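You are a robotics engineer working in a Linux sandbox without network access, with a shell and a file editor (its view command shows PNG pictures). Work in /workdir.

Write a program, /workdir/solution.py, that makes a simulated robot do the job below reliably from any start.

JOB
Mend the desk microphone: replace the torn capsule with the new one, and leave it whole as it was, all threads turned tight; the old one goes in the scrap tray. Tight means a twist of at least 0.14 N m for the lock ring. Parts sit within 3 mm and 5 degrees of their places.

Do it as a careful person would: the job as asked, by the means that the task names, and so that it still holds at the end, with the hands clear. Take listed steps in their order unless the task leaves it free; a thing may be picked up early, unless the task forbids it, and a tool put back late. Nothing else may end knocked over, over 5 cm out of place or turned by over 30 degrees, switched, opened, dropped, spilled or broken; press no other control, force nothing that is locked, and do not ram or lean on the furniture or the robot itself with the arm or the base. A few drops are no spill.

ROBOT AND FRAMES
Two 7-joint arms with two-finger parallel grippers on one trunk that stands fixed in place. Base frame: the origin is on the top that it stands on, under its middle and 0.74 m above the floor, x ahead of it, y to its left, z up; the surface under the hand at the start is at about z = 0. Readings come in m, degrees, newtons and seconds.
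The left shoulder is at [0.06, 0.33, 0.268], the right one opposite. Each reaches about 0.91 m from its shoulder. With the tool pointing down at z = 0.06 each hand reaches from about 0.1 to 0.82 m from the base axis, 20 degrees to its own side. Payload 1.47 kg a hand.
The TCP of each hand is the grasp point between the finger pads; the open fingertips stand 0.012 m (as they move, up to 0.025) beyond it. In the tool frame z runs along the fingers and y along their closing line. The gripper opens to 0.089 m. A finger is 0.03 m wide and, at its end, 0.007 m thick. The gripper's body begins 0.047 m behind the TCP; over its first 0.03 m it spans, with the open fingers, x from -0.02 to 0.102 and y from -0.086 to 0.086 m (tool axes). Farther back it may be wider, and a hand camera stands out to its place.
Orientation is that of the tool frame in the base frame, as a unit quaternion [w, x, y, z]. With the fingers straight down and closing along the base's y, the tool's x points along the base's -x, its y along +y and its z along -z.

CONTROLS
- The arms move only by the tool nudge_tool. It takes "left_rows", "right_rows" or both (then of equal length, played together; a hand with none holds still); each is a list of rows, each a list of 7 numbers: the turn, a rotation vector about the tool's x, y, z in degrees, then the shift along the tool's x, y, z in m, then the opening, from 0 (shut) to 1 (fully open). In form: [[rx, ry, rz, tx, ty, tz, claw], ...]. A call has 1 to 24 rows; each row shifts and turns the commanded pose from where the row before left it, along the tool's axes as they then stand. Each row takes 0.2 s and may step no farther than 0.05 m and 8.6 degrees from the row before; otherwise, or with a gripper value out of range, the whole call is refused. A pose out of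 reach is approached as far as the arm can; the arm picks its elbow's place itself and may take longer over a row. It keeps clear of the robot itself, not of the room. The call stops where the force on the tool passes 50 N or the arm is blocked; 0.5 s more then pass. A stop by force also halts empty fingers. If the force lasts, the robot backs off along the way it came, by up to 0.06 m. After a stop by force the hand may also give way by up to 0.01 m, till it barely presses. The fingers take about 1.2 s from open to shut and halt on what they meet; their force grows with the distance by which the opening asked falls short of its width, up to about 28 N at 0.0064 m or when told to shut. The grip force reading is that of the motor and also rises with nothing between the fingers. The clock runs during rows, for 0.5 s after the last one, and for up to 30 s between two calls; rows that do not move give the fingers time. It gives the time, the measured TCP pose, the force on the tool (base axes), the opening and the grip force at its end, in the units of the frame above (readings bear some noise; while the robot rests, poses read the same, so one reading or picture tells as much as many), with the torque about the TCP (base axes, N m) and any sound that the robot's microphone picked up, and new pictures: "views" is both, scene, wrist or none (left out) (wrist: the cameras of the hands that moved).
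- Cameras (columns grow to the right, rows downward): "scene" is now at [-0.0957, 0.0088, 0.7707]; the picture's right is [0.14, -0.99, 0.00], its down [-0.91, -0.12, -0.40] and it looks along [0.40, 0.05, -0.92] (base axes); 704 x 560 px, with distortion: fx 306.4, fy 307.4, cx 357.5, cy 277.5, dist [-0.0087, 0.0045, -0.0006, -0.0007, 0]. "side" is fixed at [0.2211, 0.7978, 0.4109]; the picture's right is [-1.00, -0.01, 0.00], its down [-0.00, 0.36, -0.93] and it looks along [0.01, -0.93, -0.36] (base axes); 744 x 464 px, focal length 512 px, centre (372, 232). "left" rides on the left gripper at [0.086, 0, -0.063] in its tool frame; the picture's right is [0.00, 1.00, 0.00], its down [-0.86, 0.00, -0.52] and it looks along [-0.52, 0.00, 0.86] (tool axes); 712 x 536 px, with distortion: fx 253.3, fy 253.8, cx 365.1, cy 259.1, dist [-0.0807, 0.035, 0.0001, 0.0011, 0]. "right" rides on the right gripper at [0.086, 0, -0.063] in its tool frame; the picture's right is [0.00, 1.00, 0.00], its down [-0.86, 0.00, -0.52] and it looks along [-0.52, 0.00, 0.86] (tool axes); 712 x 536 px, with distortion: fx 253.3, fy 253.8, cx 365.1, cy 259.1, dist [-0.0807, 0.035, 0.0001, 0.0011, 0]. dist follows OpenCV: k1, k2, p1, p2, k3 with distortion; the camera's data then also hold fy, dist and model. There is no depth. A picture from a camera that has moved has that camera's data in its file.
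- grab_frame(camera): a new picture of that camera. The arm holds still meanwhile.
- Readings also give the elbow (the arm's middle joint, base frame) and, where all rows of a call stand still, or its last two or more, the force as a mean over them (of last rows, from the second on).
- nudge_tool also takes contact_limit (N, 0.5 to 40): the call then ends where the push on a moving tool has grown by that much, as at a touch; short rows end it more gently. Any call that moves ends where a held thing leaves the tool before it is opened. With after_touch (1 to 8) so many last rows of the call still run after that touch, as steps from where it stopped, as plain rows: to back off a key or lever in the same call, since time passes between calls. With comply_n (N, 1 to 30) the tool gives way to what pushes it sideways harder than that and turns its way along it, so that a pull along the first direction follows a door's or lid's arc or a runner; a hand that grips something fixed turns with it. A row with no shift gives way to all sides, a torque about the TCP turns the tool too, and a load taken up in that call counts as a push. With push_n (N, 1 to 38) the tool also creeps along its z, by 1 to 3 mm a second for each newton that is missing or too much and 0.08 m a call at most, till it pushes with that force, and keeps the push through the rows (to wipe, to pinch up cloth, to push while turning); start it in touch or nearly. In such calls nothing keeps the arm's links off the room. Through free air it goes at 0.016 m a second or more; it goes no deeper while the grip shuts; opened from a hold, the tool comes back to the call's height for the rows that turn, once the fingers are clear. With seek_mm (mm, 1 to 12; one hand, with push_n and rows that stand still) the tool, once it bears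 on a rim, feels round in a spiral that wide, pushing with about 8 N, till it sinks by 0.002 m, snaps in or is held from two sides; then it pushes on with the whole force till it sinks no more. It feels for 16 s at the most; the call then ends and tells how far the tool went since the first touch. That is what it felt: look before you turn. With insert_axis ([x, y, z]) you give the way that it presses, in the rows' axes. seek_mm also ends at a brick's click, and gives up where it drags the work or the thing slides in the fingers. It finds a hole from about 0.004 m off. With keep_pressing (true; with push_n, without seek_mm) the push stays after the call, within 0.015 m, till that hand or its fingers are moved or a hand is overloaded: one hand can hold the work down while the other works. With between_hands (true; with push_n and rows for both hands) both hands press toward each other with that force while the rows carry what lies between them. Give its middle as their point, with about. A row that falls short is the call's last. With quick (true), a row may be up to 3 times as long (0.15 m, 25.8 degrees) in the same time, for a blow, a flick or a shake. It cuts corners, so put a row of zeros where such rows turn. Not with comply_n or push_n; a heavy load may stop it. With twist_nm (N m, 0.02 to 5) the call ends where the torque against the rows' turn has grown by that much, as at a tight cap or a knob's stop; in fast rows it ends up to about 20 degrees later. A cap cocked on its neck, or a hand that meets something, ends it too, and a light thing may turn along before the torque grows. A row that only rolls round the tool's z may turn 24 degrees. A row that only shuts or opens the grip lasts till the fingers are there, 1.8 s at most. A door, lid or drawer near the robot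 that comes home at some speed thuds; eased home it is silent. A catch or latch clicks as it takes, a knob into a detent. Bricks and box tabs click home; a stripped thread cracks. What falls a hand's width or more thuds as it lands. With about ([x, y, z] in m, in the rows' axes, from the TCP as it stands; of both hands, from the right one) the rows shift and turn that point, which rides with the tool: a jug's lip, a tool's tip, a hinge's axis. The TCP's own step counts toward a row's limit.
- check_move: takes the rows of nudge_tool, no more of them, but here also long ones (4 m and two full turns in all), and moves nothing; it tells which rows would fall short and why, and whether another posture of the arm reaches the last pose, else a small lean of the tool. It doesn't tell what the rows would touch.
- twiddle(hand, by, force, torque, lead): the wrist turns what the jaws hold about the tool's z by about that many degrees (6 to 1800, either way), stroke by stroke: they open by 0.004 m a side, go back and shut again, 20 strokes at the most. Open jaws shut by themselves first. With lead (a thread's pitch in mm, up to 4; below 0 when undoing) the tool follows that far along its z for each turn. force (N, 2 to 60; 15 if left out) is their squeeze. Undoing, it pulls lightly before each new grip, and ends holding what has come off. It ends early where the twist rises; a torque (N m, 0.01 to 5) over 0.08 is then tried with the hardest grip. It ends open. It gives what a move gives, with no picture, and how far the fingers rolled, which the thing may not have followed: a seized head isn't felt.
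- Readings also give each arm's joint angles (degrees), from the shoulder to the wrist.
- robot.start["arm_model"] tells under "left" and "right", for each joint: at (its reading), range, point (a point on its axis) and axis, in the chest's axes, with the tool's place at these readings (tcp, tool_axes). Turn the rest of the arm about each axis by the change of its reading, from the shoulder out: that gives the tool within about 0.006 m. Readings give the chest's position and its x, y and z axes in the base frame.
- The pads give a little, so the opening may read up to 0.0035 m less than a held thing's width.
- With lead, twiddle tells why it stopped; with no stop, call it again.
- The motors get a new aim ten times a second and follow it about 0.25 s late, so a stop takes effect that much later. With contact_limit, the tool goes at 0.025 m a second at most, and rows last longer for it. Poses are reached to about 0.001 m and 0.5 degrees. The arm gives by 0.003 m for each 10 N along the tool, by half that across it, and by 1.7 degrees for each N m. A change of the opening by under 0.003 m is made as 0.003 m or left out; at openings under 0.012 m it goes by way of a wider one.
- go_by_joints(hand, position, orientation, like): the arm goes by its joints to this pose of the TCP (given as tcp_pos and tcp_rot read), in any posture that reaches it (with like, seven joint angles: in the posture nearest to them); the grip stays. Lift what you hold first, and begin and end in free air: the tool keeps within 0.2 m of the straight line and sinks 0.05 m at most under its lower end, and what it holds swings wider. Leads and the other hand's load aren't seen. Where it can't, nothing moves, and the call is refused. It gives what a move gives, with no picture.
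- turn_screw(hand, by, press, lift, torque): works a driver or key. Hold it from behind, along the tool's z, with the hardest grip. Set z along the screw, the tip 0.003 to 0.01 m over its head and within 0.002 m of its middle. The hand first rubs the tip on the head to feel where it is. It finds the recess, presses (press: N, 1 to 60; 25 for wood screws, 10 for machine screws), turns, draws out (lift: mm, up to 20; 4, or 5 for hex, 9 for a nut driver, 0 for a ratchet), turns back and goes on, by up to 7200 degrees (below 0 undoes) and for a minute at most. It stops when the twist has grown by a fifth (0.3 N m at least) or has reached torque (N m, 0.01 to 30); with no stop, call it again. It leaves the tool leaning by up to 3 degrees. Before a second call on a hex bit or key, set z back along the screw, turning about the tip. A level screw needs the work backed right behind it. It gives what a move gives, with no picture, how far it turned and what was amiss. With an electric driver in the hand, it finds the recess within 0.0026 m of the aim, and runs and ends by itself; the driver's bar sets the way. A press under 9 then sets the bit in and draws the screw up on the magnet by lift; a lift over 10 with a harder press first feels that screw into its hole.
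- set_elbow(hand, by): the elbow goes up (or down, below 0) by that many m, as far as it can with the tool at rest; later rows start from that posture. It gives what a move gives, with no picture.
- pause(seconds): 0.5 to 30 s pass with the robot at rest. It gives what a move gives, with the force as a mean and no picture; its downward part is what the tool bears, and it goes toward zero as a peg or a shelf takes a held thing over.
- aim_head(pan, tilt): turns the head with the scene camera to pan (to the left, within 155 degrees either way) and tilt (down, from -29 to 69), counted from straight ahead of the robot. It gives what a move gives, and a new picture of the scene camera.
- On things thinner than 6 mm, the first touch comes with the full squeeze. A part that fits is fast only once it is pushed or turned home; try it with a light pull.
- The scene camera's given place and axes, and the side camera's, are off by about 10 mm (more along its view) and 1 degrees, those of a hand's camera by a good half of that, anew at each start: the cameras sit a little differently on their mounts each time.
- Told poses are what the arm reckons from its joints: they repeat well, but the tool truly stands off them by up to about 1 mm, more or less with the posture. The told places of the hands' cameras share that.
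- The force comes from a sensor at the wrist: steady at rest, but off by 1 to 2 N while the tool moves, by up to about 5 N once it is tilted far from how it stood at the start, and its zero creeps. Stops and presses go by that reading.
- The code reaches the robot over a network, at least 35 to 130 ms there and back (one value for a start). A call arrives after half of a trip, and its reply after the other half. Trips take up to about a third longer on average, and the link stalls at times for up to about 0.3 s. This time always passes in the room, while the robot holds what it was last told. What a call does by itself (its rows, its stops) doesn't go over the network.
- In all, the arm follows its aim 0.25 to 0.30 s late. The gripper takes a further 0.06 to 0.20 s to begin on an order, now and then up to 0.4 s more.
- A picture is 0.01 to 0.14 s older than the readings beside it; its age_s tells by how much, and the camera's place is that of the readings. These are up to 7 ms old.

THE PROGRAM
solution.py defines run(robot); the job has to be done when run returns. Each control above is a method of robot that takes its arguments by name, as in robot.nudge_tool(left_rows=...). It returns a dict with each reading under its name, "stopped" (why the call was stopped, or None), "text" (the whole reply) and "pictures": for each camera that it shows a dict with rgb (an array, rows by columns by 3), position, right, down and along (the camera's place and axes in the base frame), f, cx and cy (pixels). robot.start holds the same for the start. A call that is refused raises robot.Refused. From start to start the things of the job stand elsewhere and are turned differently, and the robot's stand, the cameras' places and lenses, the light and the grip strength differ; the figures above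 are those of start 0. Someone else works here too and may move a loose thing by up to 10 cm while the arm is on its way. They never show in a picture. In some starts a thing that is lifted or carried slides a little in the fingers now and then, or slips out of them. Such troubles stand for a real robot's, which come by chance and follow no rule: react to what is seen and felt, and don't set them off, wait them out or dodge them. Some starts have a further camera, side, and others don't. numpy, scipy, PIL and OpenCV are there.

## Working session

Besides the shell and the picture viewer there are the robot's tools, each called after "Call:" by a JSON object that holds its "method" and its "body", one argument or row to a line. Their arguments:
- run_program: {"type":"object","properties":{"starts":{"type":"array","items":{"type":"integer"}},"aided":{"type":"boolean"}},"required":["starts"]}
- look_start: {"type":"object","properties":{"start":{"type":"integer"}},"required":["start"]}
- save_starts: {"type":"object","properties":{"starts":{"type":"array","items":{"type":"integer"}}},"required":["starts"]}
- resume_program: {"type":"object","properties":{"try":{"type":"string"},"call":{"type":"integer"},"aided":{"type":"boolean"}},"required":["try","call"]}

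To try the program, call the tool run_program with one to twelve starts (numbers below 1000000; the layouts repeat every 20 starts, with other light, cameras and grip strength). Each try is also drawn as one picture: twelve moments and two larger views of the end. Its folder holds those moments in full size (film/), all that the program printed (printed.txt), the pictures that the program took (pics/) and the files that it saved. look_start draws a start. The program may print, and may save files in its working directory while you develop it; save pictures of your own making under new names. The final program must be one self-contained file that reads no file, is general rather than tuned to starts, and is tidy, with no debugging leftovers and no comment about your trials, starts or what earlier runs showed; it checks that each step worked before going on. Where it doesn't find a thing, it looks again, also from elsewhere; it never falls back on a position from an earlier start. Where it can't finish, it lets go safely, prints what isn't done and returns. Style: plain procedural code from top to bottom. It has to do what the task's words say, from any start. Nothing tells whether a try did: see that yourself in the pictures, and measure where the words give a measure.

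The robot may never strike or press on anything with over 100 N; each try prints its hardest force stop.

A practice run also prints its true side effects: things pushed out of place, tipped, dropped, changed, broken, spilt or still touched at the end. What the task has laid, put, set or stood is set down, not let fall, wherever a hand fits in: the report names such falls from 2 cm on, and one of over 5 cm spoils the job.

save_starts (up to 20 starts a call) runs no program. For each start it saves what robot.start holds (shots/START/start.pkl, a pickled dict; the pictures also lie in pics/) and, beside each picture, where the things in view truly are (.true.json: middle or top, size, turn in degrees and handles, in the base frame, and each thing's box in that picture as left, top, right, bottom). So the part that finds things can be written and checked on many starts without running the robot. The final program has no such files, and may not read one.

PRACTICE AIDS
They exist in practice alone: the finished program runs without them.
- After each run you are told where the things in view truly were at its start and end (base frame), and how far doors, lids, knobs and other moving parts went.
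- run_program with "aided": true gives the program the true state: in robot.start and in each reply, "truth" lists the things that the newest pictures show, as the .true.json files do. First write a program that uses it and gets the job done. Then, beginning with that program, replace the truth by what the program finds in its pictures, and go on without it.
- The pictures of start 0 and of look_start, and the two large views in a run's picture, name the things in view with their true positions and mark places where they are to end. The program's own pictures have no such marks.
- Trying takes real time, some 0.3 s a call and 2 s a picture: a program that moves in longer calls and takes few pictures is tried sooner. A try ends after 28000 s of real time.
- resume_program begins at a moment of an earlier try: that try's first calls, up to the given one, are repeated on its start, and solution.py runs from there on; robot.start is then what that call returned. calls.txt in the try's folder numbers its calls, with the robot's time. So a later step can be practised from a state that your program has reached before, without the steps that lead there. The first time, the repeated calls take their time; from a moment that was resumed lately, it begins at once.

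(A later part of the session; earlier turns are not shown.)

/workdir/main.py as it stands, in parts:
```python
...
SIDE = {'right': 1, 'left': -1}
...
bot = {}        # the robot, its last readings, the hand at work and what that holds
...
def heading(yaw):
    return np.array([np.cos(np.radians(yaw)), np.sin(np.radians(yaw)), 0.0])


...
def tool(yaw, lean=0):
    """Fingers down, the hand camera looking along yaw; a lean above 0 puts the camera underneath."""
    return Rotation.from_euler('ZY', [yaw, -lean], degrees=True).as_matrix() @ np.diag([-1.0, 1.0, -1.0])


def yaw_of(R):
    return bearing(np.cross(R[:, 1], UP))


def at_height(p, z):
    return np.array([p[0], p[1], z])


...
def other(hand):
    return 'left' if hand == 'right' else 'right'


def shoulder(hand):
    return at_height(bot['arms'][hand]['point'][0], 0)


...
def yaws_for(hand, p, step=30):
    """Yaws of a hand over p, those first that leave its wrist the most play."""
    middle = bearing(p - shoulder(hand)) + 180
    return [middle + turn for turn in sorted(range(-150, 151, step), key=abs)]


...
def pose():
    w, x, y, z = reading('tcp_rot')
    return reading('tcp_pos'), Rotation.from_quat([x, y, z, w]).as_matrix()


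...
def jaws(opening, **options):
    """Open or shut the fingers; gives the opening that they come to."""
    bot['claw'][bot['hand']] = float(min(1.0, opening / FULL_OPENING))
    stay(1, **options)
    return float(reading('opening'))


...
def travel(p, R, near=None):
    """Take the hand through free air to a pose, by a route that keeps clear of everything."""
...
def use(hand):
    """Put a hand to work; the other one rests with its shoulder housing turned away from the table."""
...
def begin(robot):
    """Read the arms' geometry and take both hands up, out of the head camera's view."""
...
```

Call:
{"method": "run_program", "body": {
  "starts": [8,10,7],
  "aided": true
}}

```text
start 8: the program ran to its end; ended at 580 s after 354 calls; force stops 0; side effects: none; picture: runs/026_start8/film.png
truly, at the start (base frame, m): microphone body middle [0.074, 0.164, 0.053], turned -137.0 degrees; mesh grille middle [0.074, 0.164, 0.119], turned -137.0 degrees; new capsule middle [0.136, -0.003, 0.007], turned -58.0 degrees; lock ring middle [0.074, 0.164, 0.085], turned -137.0 degrees; scrap tray top [0.225, 0.43, 0.003], turned -90.0 degrees; microphone leaflet middle [0.471, 0.047, 0.133], turned -99.0 degrees; scrap tray middle [0.225, 0.43, 0.013], turned -90.0 degrees; silica gel box middle [0.295, 0.77, 0.03], turned -99.0 degrees
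truly, at the end (base frame, m): microphone body middle [0.074, 0.163, 0.053], turned -140.0 degrees; pop screen middle [0.074, 0.162, 0.117], turned -137.0 degrees; mesh grille middle [0.074, 0.162, 0.119], turned -138.0 degrees; new capsule middle [0.074, 0.163, 0.117], turned 40.0 degrees; lock ring middle [0.074, 0.163, 0.085], turned -126.0 degrees; torn capsule middle [0.224, 0.429, 0.023], turned 91.0 degrees; scrap tray top [0.225, 0.43, 0.003], turned -90.0 degrees
ring>close_on>jaws  p=[0.0739 0.163  0.109 ] y=-122 F=[0.3, -0.2, 0.7] Tz=0.01 op=0.0568  
334 [552] r fit>tighten>roll twist_nm=0.12 p=[0.0741 0.163  0.1088] y=133 F=[0.7, 0.3, 0.6] Tz=0.02 op=0.0568  
335 [553] r fit>tighten>grip_ring>jaws  p=[0.0737 0.1628 0.1085] y=133 F=[0.2, -0.2, 0.5] Tz=0.02 op=0.0768  
336 [555] r fit>tighten>grip_ring>roll  p=[0.0742 0.163  0.1087] y=-121 F=[0.4, -0.3, 0.6] Tz=0.01 op=0.0768  
337 [556] r fit>tighten>grip_ring>move  p=[0.0742 0.1631 0.1086] y=-122 F=[0.3, -0.2, 0.5] Tz=0.01 op=0.0768  
338 [558] r tighten>grip_ring>close_on>jaws  p=[0.074  0.163  0.1088] y=-122 F=[0.6, -0.3, 0.7] Tz=0.0 op=0.0564  
339 [560] r fit>tighten>roll twist_nm=0.12 p=[0.074  0.1631 0.1086] y=133 F=[0.3, -0.1, 0.7] Tz=0.06 op=0.0564  
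340 [562] r fit>tighten>grip_ring>jaws  p=[0.074  0.1631 0.1085] y=133 F=[0.4, 0.0, 0.5] Tz=0.02 op=0.0763  
341 [564] r fit>tighten>grip_ring>roll  p=[0.0731 0.1632 0.1083] y=-121 F=[0.4, -0.3, 0.3] Tz=0.02 op=0.0763  
342 [564] r fit>tighten>grip_ring>move  p=[0.0746 0.162  0.1082] y=-122 F=[0.3, -0.1, 0.5] Tz=0.01 op=0.0763  
343 [566] r tighten>grip_ring>close_on>jaws  p=[0.074  0.1628 0.1086] y=-122 F=[-2.2, -0.1, 0.5] Tz=0.0 op=0.0564  
344 [568] r fit>tighten>roll twist_nm=0.12 p=[0.074  0.1628 0.1086] y=-136 F=[-1.0, 0.1, 0.4] Tz=-0.16 op=0.0564 STOP the torque grew by the amount asked; the commanded pose is n 
345 [569] r fit>tighten>grip_ring>jaws  p=[0.074  0.1627 0.1085] y=-135 F=[0.2, -0.3, 0.4] Tz=0.0 op=0.0763  
346 [570] r fit>tighten>grip_ring>roll  p=[0.0741 0.1627 0.1086] y=-122 F=[0.4, -0.1, 0.4] Tz=0.0 op=0.0768  
347 [571] r fit>tighten>grip_ring>move  p=[0.0738 0.1628 0.1086] y=-122 F=[0.4, -0.2, 0.4] Tz=0.01 op=0.0768  
348 [573] r tighten>grip_ring>close_on>jaws  p=[0.0738 0.1628 0.1088] y=-122 F=[0.3, -0.3, 0.8] Tz=0.04 op=0.0568  
349 [574] r fit>tighten>roll  p=[0.0738 0.1628 0.1088] y=-124 F=[0.5, -0.2, 0.3] Tz=0.18 op=0.0568  
350 [574] r fit>tighten>roll  p=[0.0738 0.1628 0.1087] y=-125 F=[0.6, 0.0, 0.5] Tz=0.19 op=0.0568  
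351 [575] r fit>tighten>roll  p=[0.0738 0.1628 0.1087] y=-127 F=[0.5, -0.1, 0.4] Tz=0.22 op=0.0568  
352 [576] r fit>tighten>jaws  p=[0.0738 0.1628 0.1087] y=-128 F=[0.3, -0.1, 0.2] Tz=0.01 op=0.0768  
353 [578] r fit>rise>move  p=[0.0739 0.1626 0.2144] y=-128 F=[0.3, -0.1, 0.1] Tz=0.01 op=0.0768  
354 [580] r rest>travel>swing  p=[ 0.2941 -0.2212  0.6017] y=-155 F=[0.1, 0.2, 0.3] Tz=0.01 op=0.0768  
The microphone is mended.
END calls 354 clock 580.0 cpu 4

start 10: the program ran to its end; ended at 340 s after 208 calls; force stops 0; side effects: none; picture: runs/026_start10/film.png
truly, at the start (base frame, m): microphone body middle [0.135, -0.147, 0.053], turned -137.0 degrees; mesh grille middle [0.135, -0.147, 0.119], turned -137.0 degrees; new capsule middle [0.288, -0.053, 0.007], turned -36.0 degrees; lock ring middle [0.135, -0.147, 0.085], turned -137.0 degrees; scrap tray top [0.225, 0.23, 0.003], turned -90.0 degrees; microphone leaflet middle [0.46, 0.013, 0.133], turned -81.0 degrees; lint free wipes box middle [0.295, -0.63, 0.03], turned -81.0 degrees
truly, at the end (base frame, m): microphone body middle [0.135, -0.147, 0.053], turned -138.0 degrees; mesh grille middle [0.135, -0.147, 0.119], turned -137.0 degrees; new capsule middle [0.135, -0.147, 0.117], turned -138.0 degrees; lock ring middle [0.2, -0.27, 0.008], turned -67.0 degrees; torn capsule middle [0.225, 0.23, 0.023], turned -151.0 degrees; scrap tray top [0.225, 0.23, 0.003], turned -90.0 degrees; microphone leaflet middle [0.46, 0.013, 0.133], turned -81.0 degrees; lint free wipes box middle [0.295, -0.63, 0.03], turned -81.0 degrees
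; the c 
198 [326] l fit>rise>move  p=[ 0.1351 -0.1471  0.2146] y=99 F=[-0.2, 0.0, -0.2] Tz=-0.01 op=0.0  
199 [328] l fit>take_from_table>jaws  p=[ 0.1349 -0.1473  0.2151] y=99 F=[-0.3, -0.1, -0.2] Tz=-0.01 op=0.0772  
200 [329] l fit>take_from_table>travel>swing  p=[ 0.1475 -0.1185  0.2393] y=116 F=[-0.1, 0.0, -0.1] Tz=-0.01 op=0.0772  
201 [331] l fit>take_from_table>travel>swing  p=[ 0.1997 -0.2704  0.0808] y=133 F=[-0.6, -0.2, 0.1] Tz=-0.01 op=0.0772  
    TRUTH lock ring ([0.2, -0.27, 0.008], 'yaw', -67.0, 'tilt', 0, [0.0, 0.016])
203 [332] l fit>take_from_table>move  p=[ 0.1999 -0.2693  0.0457] y=133 F=[-0.3, -0.1, -0.4] Tz=-0.01 op=0.0772  
204 [333] l fit>take_from_table>move contact_limit=4 p=[ 0.2003 -0.2699  0.0432] y=133 F=[-0.4, 0.1, -0.1] Tz=-0.01 op=0.0772  SHORT
205 [335] l fit>take_from_table>close_on>jaws  p=[ 0.2002 -0.2699  0.043 ] y=133 F=[-0.5, 0.1, 0.1] Tz=-0.01 op=0.0  
206 [337] l fit>take_from_table>close_on>jaws  p=[ 0.2002 -0.2699  0.043 ] y=133 F=[-0.4, 0.2, -0.1] Tz=0.0 op=0.0772  
Could not screw the lock ring tight yet: the fingers did not close on the lock ring.
207 [338] l recover>jaws  p=[ 0.2002 -0.2699  0.043 ] y=133 F=[-0.4, 0.1, -0.1] Tz=-0.01 op=0.0889  
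208 [340] l recover>rise>move  p=[ 0.2007 -0.2697  0.1776] y=133 F=[-0.4, -0.2, -0.3] Tz=0.0 op=0.0889  SHORT
Traceback (most recent call last):
  File "/workdir/main.py", line 800, in run
    step(name)
    ~~~~^^^^^^
  File "/workdir/main.py", line 741, in fit
    take_from_table(name, grips_from_above)
    ~~~~~~~~~~~~~~~^^^^^^^^^^^^^^^^^^^^^^^^
  File "/workdir/main.py", line 457, in take_from_table
    close_on(name, thing['lying'])
    ~~~~~~~~^^^^^^^^^^^^^^^^^^^^^^
  File "/workdir/main.py", line 425, in close_on
    raise Lost(name, 'the fingers did not close on the %s' % name)
main.Lost: the fingers did not close on the lock ring

During handling of the above exception, another exception occurred:

Traceback (most recent call last):
  File "/workdir/dev/wrap.py", line 99, in run
    m.run(P)
    ~~~~~^^^
  File "/workdir/main.py", line 804, in run
    recover(trouble)
    ~~~~~~~^^^^^^^^^
  File "/workdir/main.py", line 769, in recover
    rise(HOVER)
    ~~~~^^^^^^^
  File "/workdir/main.py", line 273, in rise
    move(at_height(p, z))
    ~~~~^^^^^^^^^^^^^^^^^
  File "/workdir/main.py", line 266, in move
    raise Trouble('the %s hand was held up on its way' % bot['hand'])
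main.Trouble: the left hand was held up on its way
END calls 208 clock 339.5 cpu 4

start 7: the program ran to its end; ended at 441 s after 249 calls; force stops 0; side effects: none; picture: runs/026_start7/film.png
truly, at the start (base frame, m): microphone body middle [0.269, 0.095, 0.053], turned -75.0 degrees; mesh grille middle [0.269, 0.095, 0.119], turned -75.0 degrees; new capsule middle [0.134, -0.192, 0.007], turned -175.0 degrees; lock ring middle [0.269, 0.095, 0.085], turned -75.0 degrees; scrap tray top [0.275, 0.38, 0.003], turned -90.0 degrees; microphone leaflet middle [0.484, 0.141, 0.133], turned -90.0 degrees; scrap tray middle [0.275, 0.38, 0.013], turned -90.0 degrees; silica gel box middle [0.345, 0.72, 0.03], turned -99.0 degrees
truly, at the end (base frame, m): microphone body middle [0.268, 0.094, 0.053], turned -72.0 degrees; mesh grille middle [0.268, 0.094, 0.119], turned -73.0 degrees; new capsule middle [0.268, 0.094, 0.117], turned -72.0 degrees; lock ring middle [0.268, 0.094, 0.085], turned -52.0 degrees; torn capsule middle [0.275, 0.38, 0.023], turned -107.0 degrees; scrap tray top [0.276, 0.383, 0.003], turned -90.0 degrees
hten>grip_ring>roll  p=[0.2687 0.0933 0.1076] y=19 F=[0.7, 0.4, 0.3] Tz=0.0 op=0.0773  
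229 [392] r fit>tighten>grip_ring>move  p=[0.2674 0.0941 0.1087] y=19 F=[0.2, 0.1, 0.2] Tz=0.0 op=0.0773  
230 [394] r tighten>grip_ring>close_on>jaws  p=[0.2675 0.0937 0.1086] y=19 F=[-0.2, -2.7, 1.3] Tz=0.02 op=0.0561  
231 [399] r fit>tighten>roll twist_nm=0.12 p=[0.2689 0.0931 0.1077] y=109 F=[3.3, -1.2, 0.1] Tz=0.03 op=0.0561  
232 [401] r fit>tighten>grip_ring>jaws  p=[0.2672 0.0944 0.109 ] y=109 F=[-0.1, 0.2, -0.3] Tz=0.0 op=0.0773  
233 [404] r fit>tighten>grip_ring>roll  p=[0.267  0.0944 0.1084] y=19 F=[-0.2, 0.0, -0.3] Tz=0.01 op=0.0773  
234 [405] r fit>tighten>grip_ring>move  p=[0.2682 0.0945 0.1084] y=19 F=[-0.1, 0.4, -0.5] Tz=0.0 op=0.0773  
235 [408] r tighten>grip_ring>close_on>jaws  p=[0.2683 0.0942 0.1083] y=19 F=[-0.1, -0.1, -0.3] Tz=0.01 op=0.0561  
236 [413] r fit>tighten>roll twist_nm=0.12 p=[0.2684 0.094  0.1076] y=109 F=[0.1, 0.2, -0.6] Tz=0.0 op=0.0561  
237 [414] r fit>tighten>grip_ring>jaws  p=[0.2685 0.0941 0.1085] y=109 F=[0.0, -0.1, -0.6] Tz=0.01 op=0.0773  
238 [418] r fit>tighten>grip_ring>roll  p=[0.2676 0.0943 0.108 ] y=19 F=[-0.3, 0.0, 0.1] Tz=0.0 op=0.0773  
239 [419] r fit>tighten>grip_ring>move  p=[0.2692 0.0938 0.1092] y=19 F=[-0.2, 0.0, -0.2] Tz=0.01 op=0.0773  
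240 [421] r tighten>grip_ring>close_on>jaws  p=[0.269  0.0941 0.1093] y=19 F=[0.0, 0.0, 0.3] Tz=0.02 op=0.0561  
241 [426] r fit>tighten>roll twist_nm=0.12 p=[0.2685 0.0945 0.1084] y=118 F=[0.1, 1.0, -0.1] Tz=-0.2 op=0.0561 STOP the torque grew by the amount asked; the commanded pose is n 
242 [428] r fit>tighten>grip_ring>jaws  p=[0.2685 0.0945 0.1084] y=118 F=[0.6, 0.2, 0.1] Tz=0.0 op=0.0764  
243 [431] r fit>tighten>grip_ring>roll  p=[0.2685 0.0946 0.1086] y=19 F=[-0.1, -0.1, -0.2] Tz=0.01 op=0.0764  
244 [432] r fit>tighten>grip_ring>move  p=[0.2674 0.0934 0.1083] y=19 F=[-0.1, 0.3, -0.5] Tz=0.01 op=0.0764  
245 [434] r tighten>grip_ring>close_on>jaws  p=[0.2674 0.0937 0.1085] y=19 F=[-0.3, 0.1, -0.2] Tz=-0.02 op=0.0567  
246 [435] r fit>tighten>roll  p=[0.2674 0.0937 0.1085] y=17 F=[0.0, -0.2, -0.3] Tz=0.22 op=0.0567  
247 [436] r fit>tighten>jaws  p=[0.2674 0.0938 0.1084] y=17 F=[0.1, 0.1, -0.3] Tz=0.0 op=0.0769  
248 [438] r fit>rise>move  p=[0.2678 0.0933 0.2144] y=17 F=[0.2, 0.2, -0.4] Tz=0.0 op=0.0769  
249 [441] r rest>travel>swing  p=[ 0.2942 -0.2211  0.6011] y=-155 F=[0.2, 0.2, -0.5] Tz=0.0 op=0.0769  
The microphone is mended.
END calls 249 clock 441.0 cpu 4
```

```bash
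cd /workdir; cat > dev/brief.py <<'E'
import sys, re
for run in sys.argv[1:]:
    print('==', run)
    for l in open(run + '/printed.txt'):
        l = re.sub(r' +', ' ', l.rstrip()).replace('the force on the tool changed by as much as was asked; the c', 'force').replace('hover_over_microphone', 'hom').replace('take_from_table', 'tft')
        if (not l[:1].isdigit() and not l.startswith(' TRUTH')) or re.search('REFUSED|SHORT|seek_mm|heard|is_seated>move contact|put_on>move contact|pull_capsule|put_down>move contact', l) or ('STOP' in l and not re.search('holds_fast|twist|contact_limit=(7|11|15|18)', l)):
            print(l[:190])
E
python3 dev/brief.py runs/026* runs/027* runs/028*
```

```text
== runs/026_start10
29 [42] l make_ready>set_aside>put_down>move contact_limit=2 p=[ 0.2908 -0.0904 0.026 ] y=69 F=[-0.3, 0.2, 1.0] Tz=0.0 op=0.0281 STOP force
42 [66] l make_ready>set_aside>put_down>move contact_limit=2 p=[ 0.2825 -0.1405 0.0362] y=67 F=[-0.3, 0.3, 0.3] Tz=-0.04 op=0.0276 STOP force
86 [147] l remove>set_aside>put_down>move contact_limit=2 p=[ 0.2001 -0.2698 0.0283] y=153 F=[-0.4, -0.1, 0.1] Tz=0.0 op=0.0567 STOP force
99 [168] l remove>set_aside>put_down>move contact_limit=2 p=[ 0.2305 -0.0302 0.0436] y=116 F=[0.0, 0.7, 0.2] Tz=-0.01 op=0.0432 STOP force
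113 [190] l remove>set_aside>put_down>move contact_limit=2 p=[ 0.2905 -0.2102 0.0366] y=113 F=[-0.3, -0.3, 0.4] Tz=-0.01 op=0.0369 STOP force
127 [210] l remove>take_off contact_limit=15 p=[ 0.1353 -0.1505 0.1424] y=41 F=[0.0, -0.8, 6.1] Tz=0.0 op=0.012 STOP force heard: pop
PULL below 18
 HELD torn capsule centre in tool [ 0.7975 -0.2091 17.1 ] tilt 1 yaw-hand -180
134 [226] l scrap>put_down>move contact_limit=2 p=[0.2371 0.2365 0.0414] y=29 F=[-0.3, 0.3, 0.8] Tz=0.0 op=0.012 STOP force
135 [227] l scrap>put_down>move contact_limit=4 p=[0.2371 0.2365 0.0414] y=29 F=[0.1, 0.4, 0.6] Tz=0.0 op=0.012 STOP force
 HELD new capsule centre in tool [ 0.1842 -0.1945 17.3005] tilt 0 yaw-hand -180
153 [252] l fit>put_on>move contact_limit=2 p=[ 0.1353 -0.1468 0.1356] y=42 F=[-0.1, 0.2, 0.4] Tz=0.01 op=0.012 STOP force
156 [261] l fit>put_on>press_home push_n=28 comply_n=2 p=[ 0.1347 -0.1465 0.1344] y=42 F=[-0.7, 0.2, 26.7] Tz=0.02 op=0.012 heard: snap
162 [271] l fit>is_seated>move contact_limit=2 p=[ 0.1352 -0.1474 0.1602] y=42 F=[0.2, 0.7, 0.7] Tz=0.0 op=0.0 STOP force
 HELD pop screen centre in tool [ 0.1166 -0.1132 10.5997] tilt 0 yaw-hand -236
175 [291] l fit>put_on>move contact_limit=2 p=[ 0.1348 -0.1468 0.1284] y=99 F=[-0.1, -0.3, 0.4] Tz=0.0 op=0.0369 STOP force
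179 [297] l fit>is_seated>move contact_limit=2 p=[ 0.135 -0.1471 0.1663] y=99 F=[0.0, -0.3, 0.3] Tz=-0.01 op=0.0 STOP force
 HELD mesh grille centre in tool [ 0.6612 0.2797 10.7007] tilt 0 yaw-hand -236
193 [318] l fit>put_on>move contact_limit=2 p=[ 0.1346 -0.1463 0.1303] y=99 F=[-0.3, -0.4, 0.0] Tz=0.0 op=0.0432 STOP force
197 [325] l fit>is_seated>move contact_limit=2 p=[ 0.1354 -0.147 0.1764] y=99 F=[-0.3, -0.1, 0.5] Tz=0.0 op=0.0 STOP force
204 [333] l fit>tft>move contact_limit=4 p=[ 0.2003 -0.2699 0.0432] y=133 F=[-0.4, 0.1, -0.1] Tz=-0.01 op=0.0772 SHORT
Could not screw the lock ring tight yet: the fingers did not close on the lock ring.
208 [340] l recover>rise>move p=[ 0.2007 -0.2697 0.1776] y=133 F=[-0.4, -0.2, -0.3] Tz=0.0 op=0.0889 SHORT
Traceback (most recent call last):
 File "/workdir/main.py", line 800, in run
 step(name)
 ~~~~^^^^^^
 File "/workdir/main.py", line 741, in fit
 tft(name, grips_from_above)
 ~~~~~~~~~~~~~~~^^^^^^^^^^^^^^^^^^^^^^^^
 File "/workdir/main.py", line 457, in tft
 close_on(name, thing['lying'])
 ~~~~~~~~^^^^^^^^^^^^^^^^^^^^^^
 File "/workdir/main.py", line 425, in close_on
 raise Lost(name, 'the fingers did not close on the %s' % name)
main.Lost: the fingers did not close on the lock ring

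During handling of the above exception, another exception occurred:

Traceback (most recent call last):
 File "/workdir/dev/wrap.py", line 99, in run
 m.run(P)
 ~~~~~^^^
 File "/workdir/main.py", line 804, in run
 recover(trouble)
 ~~~~~~~^^^^^^^^^
 File "/workdir/main.py", line 769, in recover
 rise(HOVER)
 ~~~~^^^^^^^
 File "/workdir/main.py", line 273, in rise
 move(at_height(p, z))
 ~~~~^^^^^^^^^^^^^^^^^
 File "/workdir/main.py", line 266, in move
 raise Trouble('the %s hand was held up on its way' % bot['hand'])
main.Trouble: the left hand was held up on its way
END calls 208 clock 339.5 cpu 4
== runs/026_start7
47 [71] l make_ready>set_aside>put_down>move contact_limit=2 p=[ 0.206 -0.1107 0.0366] y=108 F=[0.1, 0.1, 0.3] Tz=0.0 op=0.0279 STOP force
94 [161] r remove>set_aside>put_down>move contact_limit=2 p=[0.26 0.2394 0.0291] y=-109 F=[0.2, 0.1, 0.3] Tz=0.01 op=0.0561 STOP force
107 [182] r remove>set_aside>put_down>move contact_limit=2 p=[ 0.2906 -0.0593 0.0435] y=-130 F=[0.0, 0.0, -0.2] Tz=-0.01 op=0.0441 STOP force
120 [204] r remove>set_aside>put_down>move contact_limit=2 p=[0.1703 0.0005 0.0352] y=-59 F=[-0.2, -0.1, 0.6] Tz=0.0 op=0.0372 STOP force
135 [226] r remove>take_off contact_limit=15 p=[0.269 0.0956 0.152 ] y=-70 F=[-0.3, 0.0, -0.1] Tz=0.0 op=0.012 heard: pop
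PULL below 15
 HELD torn capsule centre in tool [-0.5402 0.871 19.1021] tilt 1 yaw-hand 0
141 [237] r scrap>put_down>move contact_limit=2 p=[0.2716 0.3678 0.0428] y=-107 F=[-0.3, 0.3, 0.6] Tz=-0.01 op=0.012 STOP force
142 [238] r scrap>put_down>move contact_limit=4 p=[0.2719 0.3682 0.0428] y=-107 F=[-0.3, 0.4, 1.1] Tz=-0.01 op=0.012 STOP force
 HELD new capsule centre in tool [-0.0908 -0.178 18.8003] tilt 0 yaw-hand 0
161 [261] r fit>put_on>move contact_limit=2 p=[0.2687 0.0935 0.139 ] y=-72 F=[0.7, 0.1, 0.0] Tz=0.0 op=0.012 STOP force
164 [271] r fit>put_on>press_home push_n=28 comply_n=2 p=[0.2685 0.0935 0.1356] y=-72 F=[-1.1, -0.7, 27.7] Tz=-0.04 op=0.012 heard: snap
170 [281] r fit>is_seated>move contact_limit=2 p=[0.2679 0.0936 0.1607] y=-72 F=[-0.2, -0.7, 0.8] Tz=0.01 op=0.0 STOP force
 HELD pop screen centre in tool [ 0.1726 -0.1188 11.2998] tilt 0 yaw-hand 60
184 [302] r fit>put_on>move contact_limit=2 p=[0.2683 0.0945 0.1285] y=-117 F=[-0.6, -0.1, 1.2] Tz=0.01 op=0.0367 STOP force
188 [308] r fit>is_seated>move contact_limit=2 p=[0.2682 0.0945 0.167 ] y=-117 F=[0.2, 0.1, 1.3] Tz=0.0 op=0.0 STOP force
 HELD mesh grille centre in tool [-0.2128 0.2044 10.9006] tilt 0 yaw-hand 40
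201 [327] r fit>put_on>move contact_limit=2 p=[0.269 0.0944 0.1301] y=-116 F=[-0.1, -0.5, 0.7] Tz=0.01 op=0.0437 STOP force
205 [334] r fit>is_seated>move contact_limit=2 p=[0.268 0.0941 0.1771] y=-116 F=[-0.1, 0.5, 1.0] Tz=0.0 op=0.0 STOP force
 HELD lock ring centre in tool [ 1.0362 -0.7779 21.2953] tilt 0 yaw-hand 56
218 [354] r fit>put_on>move contact_limit=2 p=[0.2675 0.0937 0.1146] y=-116 F=[0.1, 0.2, -0.1] Tz=0.01 op=0.0561 STOP force
219 [372] r fit>put_on>feel_way_in push_n=7 seek_mm=4 p=[0.2679 0.0926 0.1084] y=-115 F=[-0.1, 5.1, 1.6] Tz=0.03 op=0.0561
The microphone is mended.
END calls 249 clock 441.0 cpu 4
== runs/026_start8
31 [46] r make_ready>set_aside>put_down>move contact_limit=2 p=[0.2007 0.0291 0.0268] y=-61 F=[0.1, -0.4, 0.6] Tz=0.01 op=0.0281 STOP force
44 [66] r make_ready>set_aside>put_down>move contact_limit=2 p=[0.2082 0.0498 0.0345] y=-111 F=[-0.2, 0.2, -0.2] Tz=0.05 op=0.0281 STOP force
125 [194] r remove>set_aside>put_down>move contact_limit=2 p=[0.1999 0.24 0.0293] y=-104 F=[0.2, -0.2, 0.3] Tz=0.01 op=0.0568 STOP force
139 [217] r remove>set_aside>put_down>move contact_limit=2 p=[0.2003 0.1209 0.0436] y=-107 F=[0.1, -0.4, 0.8] Tz=0.01 op=0.0435 STOP force
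153 [240] r remove>set_aside>put_down>move contact_limit=2 p=[0.2897 0.1502 0.0346] y=-115 F=[0.1, -0.4, 0.8] Tz=0.0 op=0.0367 STOP force
168 [263] r remove>take_off contact_limit=18 p=[0.0742 0.1642 0.1516] y=-142 F=[0.3, 0.0, 0.1] Tz=0.0 op=0.0121 heard: pop
PULL below 18
171 REFUSED go_by_joints scrap>look_at>fly_over>travel>swing it found no way there; nothing moved
Could not put the torn capsule in the scrap tray yet: the right arm found no way (it found no way there; nothing moved).
174 [272] r recover>set_aside>put_down>move contact_limit=2 p=[0.1104 0.0296 0.0378] y=-148 F=[0.4, 0.0, 0.9] Tz=0.01 op=0.0121 STOP force
 HELD torn capsule centre in tool [-0.7484 0.438 18.7013] tilt 0 yaw-hand 0
204 [315] l scrap>put_down>move contact_limit=2 p=[0.2242 0.4425 0.042 ] y=91 F=[-0.4, -0.5, 1.0] Tz=0.03 op=0.0121 STOP force
205 [316] l scrap>put_down>move contact_limit=4 p=[0.2242 0.4425 0.042 ] y=91 F=[-0.1, 0.0, 0.6] Tz=0.01 op=0.0121 STOP force
 HELD new capsule centre in tool [-0.1645 0.3384 18.1008] tilt 0 yaw-hand 180
226 [346] r fit>put_on>move contact_limit=2 p=[0.0734 0.1632 0.142 ] y=-140 F=[0.5, -0.3, 0.3] Tz=0.01 op=0.0121 STOP force
227 [352] r fit>put_on>feel_way_in push_n=7 seek_mm=4 p=[0.0738 0.1614 0.1369] y=-140 F=[0.2, -0.4, 1.5] Tz=0.01 op=0.0121 STOP it sank and bears again, or is held from two sides; the comm
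230 [362] r fit>put_on>press_home push_n=28 comply_n=2 p=[0.0739 0.1625 0.1349] y=-140 F=[-0.1, -2.8, 28.8] Tz=0.0 op=0.0121 heard: snap
236 [372] r fit>is_seated>move contact_limit=2 p=[0.074 0.162 0.1601] y=-140 F=[0.3, -0.2, 1.4] Tz=0.01 op=0.0 STOP force
 HELD pop screen centre in tool [ 0.469 0.3066 10.7012] tilt 0 yaw-hand 37
249 [390] r fit>put_on>move contact_limit=2 p=[0.0735 0.1625 0.1328] y=-174 F=[0.2, -0.2, 0.3] Tz=0.01 op=0.0367 STOP force
250 [408] r fit>put_on>feel_way_in push_n=7 seek_mm=4 p=[0.073 0.1626 0.128 ] y=-174 F=[0.4, 0.2, 6.5] Tz=0.01 op=0.0367
254 [414] r fit>is_seated>move contact_limit=2 p=[0.0739 0.162 0.1664] y=-174 F=[0.4, -0.4, 1.1] Tz=0.01 op=0.0 STOP force
 HELD mesh grille centre in tool [ 0.5645 0.3828 11.0993] tilt 0 yaw-hand 37
268 [435] r fit>put_on>move contact_limit=2 p=[0.0736 0.1626 0.1346] y=-174 F=[0.1, -0.1, 0.0] Tz=0.01 op=0.0435 STOP force
269 [444] r fit>put_on>feel_way_in push_n=7 seek_mm=4 p=[0.0733 0.1618 0.13 ] y=-174 F=[0.1, 0.2, 0.9] Tz=0.0 op=0.0435 STOP it sank and bears again, or is held from two sides; the comm
273 [450] r fit>is_seated>move contact_limit=2 p=[0.0739 0.1636 0.1763] y=-174 F=[0.3, -0.4, 1.1] Tz=0.0 op=0.0 STOP force
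 HELD lock ring centre in tool [-0.7167 0.1277 21.8 ] tilt 0 yaw-hand 39
287 [473] r fit>put_on>move contact_limit=2 p=[0.074 0.1629 0.1097] y=-174 F=[0.5, 0.6, 1.0] Tz=0.01 op=0.0568 STOP force
The microphone is mended.
END calls 354 clock 580.0 cpu 4
== runs/027*Traceback (most recent call last):
  File "/workdir/dev/brief.py", line 4, in <module>
    for l in open(run + '/printed.txt'):
             ~~~~^^^^^^^^^^^^^^^^^^^^^^
FileNotFoundError: [Errno 2] No such file or directory: 'runs/027*/printed.txt'
```

```bash
cd /workdir
cat > solution.py <<'E'
import sys, re, pickle
sys.path.insert(0, '/workdir/dev')
import wrap, numpy as np
m = wrap.m
def run(robot):
    m.begin(robot); m.bot['mounts'] = dict(left=0, right=0)
    out = []
    for hand in ('left', 'right'):
        m.use(hand); m.jaws(0.077)
        centre = np.array([.27, 0, .215]); m.travel(centre, m.tool(m.yaws_for(hand, centre)[0]))
        p0, R0 = m.pose(); y0 = m.yaw_of(R0); s = m.SIDE[hand]
        targets = [('other', m.shoulder(m.other(hand)), -s * b) for b in (20, 45, 70, 95)] + [('own', m.shoulder(hand), s * b) for b in (0, 45, 90)] + [('mast', np.zeros(3), s * b) for b in (-70, 0, 70)]
        for what, base, b in (targets if hand == 'left' else targets[1:3] + targets[5:6]):
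            for z in (.03, .107, .215):
                for turn in (-135, -90, -45, 0, 45, 90, 135):
                    u = m.heading(b); far = .28 if what != 'mast' else .22
                    a = m.at_height(base + far * u, z); yaw = m.yaws_for(hand, base + .18 * u)[0] + turn
                    d = (yaw - y0 - turn + 180) % 360 - 180 + turn
                    R = m.tool(yaw)
                    rows = [[0, 0, 0, *(R0.T @ (m.at_height(centre, max(z, .15)) - p0))], [0, 0, -d, *(R0.T @ (a - m.at_height(centre, max(z, .15))))]] + [[0, 0, 0, *(R.T @ -u * .01)]] * 20
                    t = robot.check_move(**{hand + '_rows': [[*map(float, r), .865] for r in rows]})['text']
                    k = re.search(r'\(row (\d+): ([^;]*)', t)
                    out.append((hand, what, b, z, turn, yaw, a, u, (int(k.group(1)), k.group(2)) if k else None, t))
        m.bot['hand'] = hand
    pickle.dump(out, open('probe.pkl', 'wb')); print(len(out), out[5])
E
```

```text
(no output)
```

Call:
{"method": "run_program", "body": {
  "starts": [2]
}}

```text
start 2: the program ran to its end; ended at 41 s after 285 calls; force stops 0; side effects: none; picture: runs/027_start2/film.png
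truly, at the start (base frame, m): microphone body middle [0.182, -0.002, 0.053], turned -118.0 degrees; mesh grille middle [0.182, -0.002, 0.119], turned -118.0 degrees; new capsule middle [0.234, -0.296, 0.007], turned 43.0 degrees; lock ring middle [0.182, -0.002, 0.085], turned -118.0 degrees; scrap tray top [0.275, 0.23, 0.003], turned -90.0 degrees; microphone leaflet middle [0.55, 0.061, 0.133], turned -93.0 degrees; scrap tray middle [0.275, 0.23, 0.013], turned -90.0 degrees
truly, at the end (base frame, m): microphone body middle [0.182, -0.002, 0.053], turned -118.0 degrees; mesh grille middle [0.182, -0.002, 0.119], turned -118.0 degrees; new capsule middle [0.234, -0.296, 0.007], turned 43.0 degrees; lock ring middle [0.182, -0.002, 0.085], turned -118.0 degrees; scrap tray top [0.275, 0.23, 0.003], turned -90.0 degrees; microphone leaflet middle [0.55, 0.061, 0.133], turned -93.0 degrees; scrap tray middle [0.275, 0.23, 0.013], turned -90.0 degrees
273 ('left', 'other', 20, 0.03, 90, np.float64(195.7826460863184), array([ 0.3232, -0.2342,  0.03  ]), array([0.9397, 0.342 , 0.    ]), (18, "the arm would meet the robot's body"), "left hand would fall short: row 18, 19, 20, 21, 22 (row 18: the arm would meet the robot's body; short by 0.009 m and 0.0 degrees; no clear posture reaches the last pose from here)")
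```

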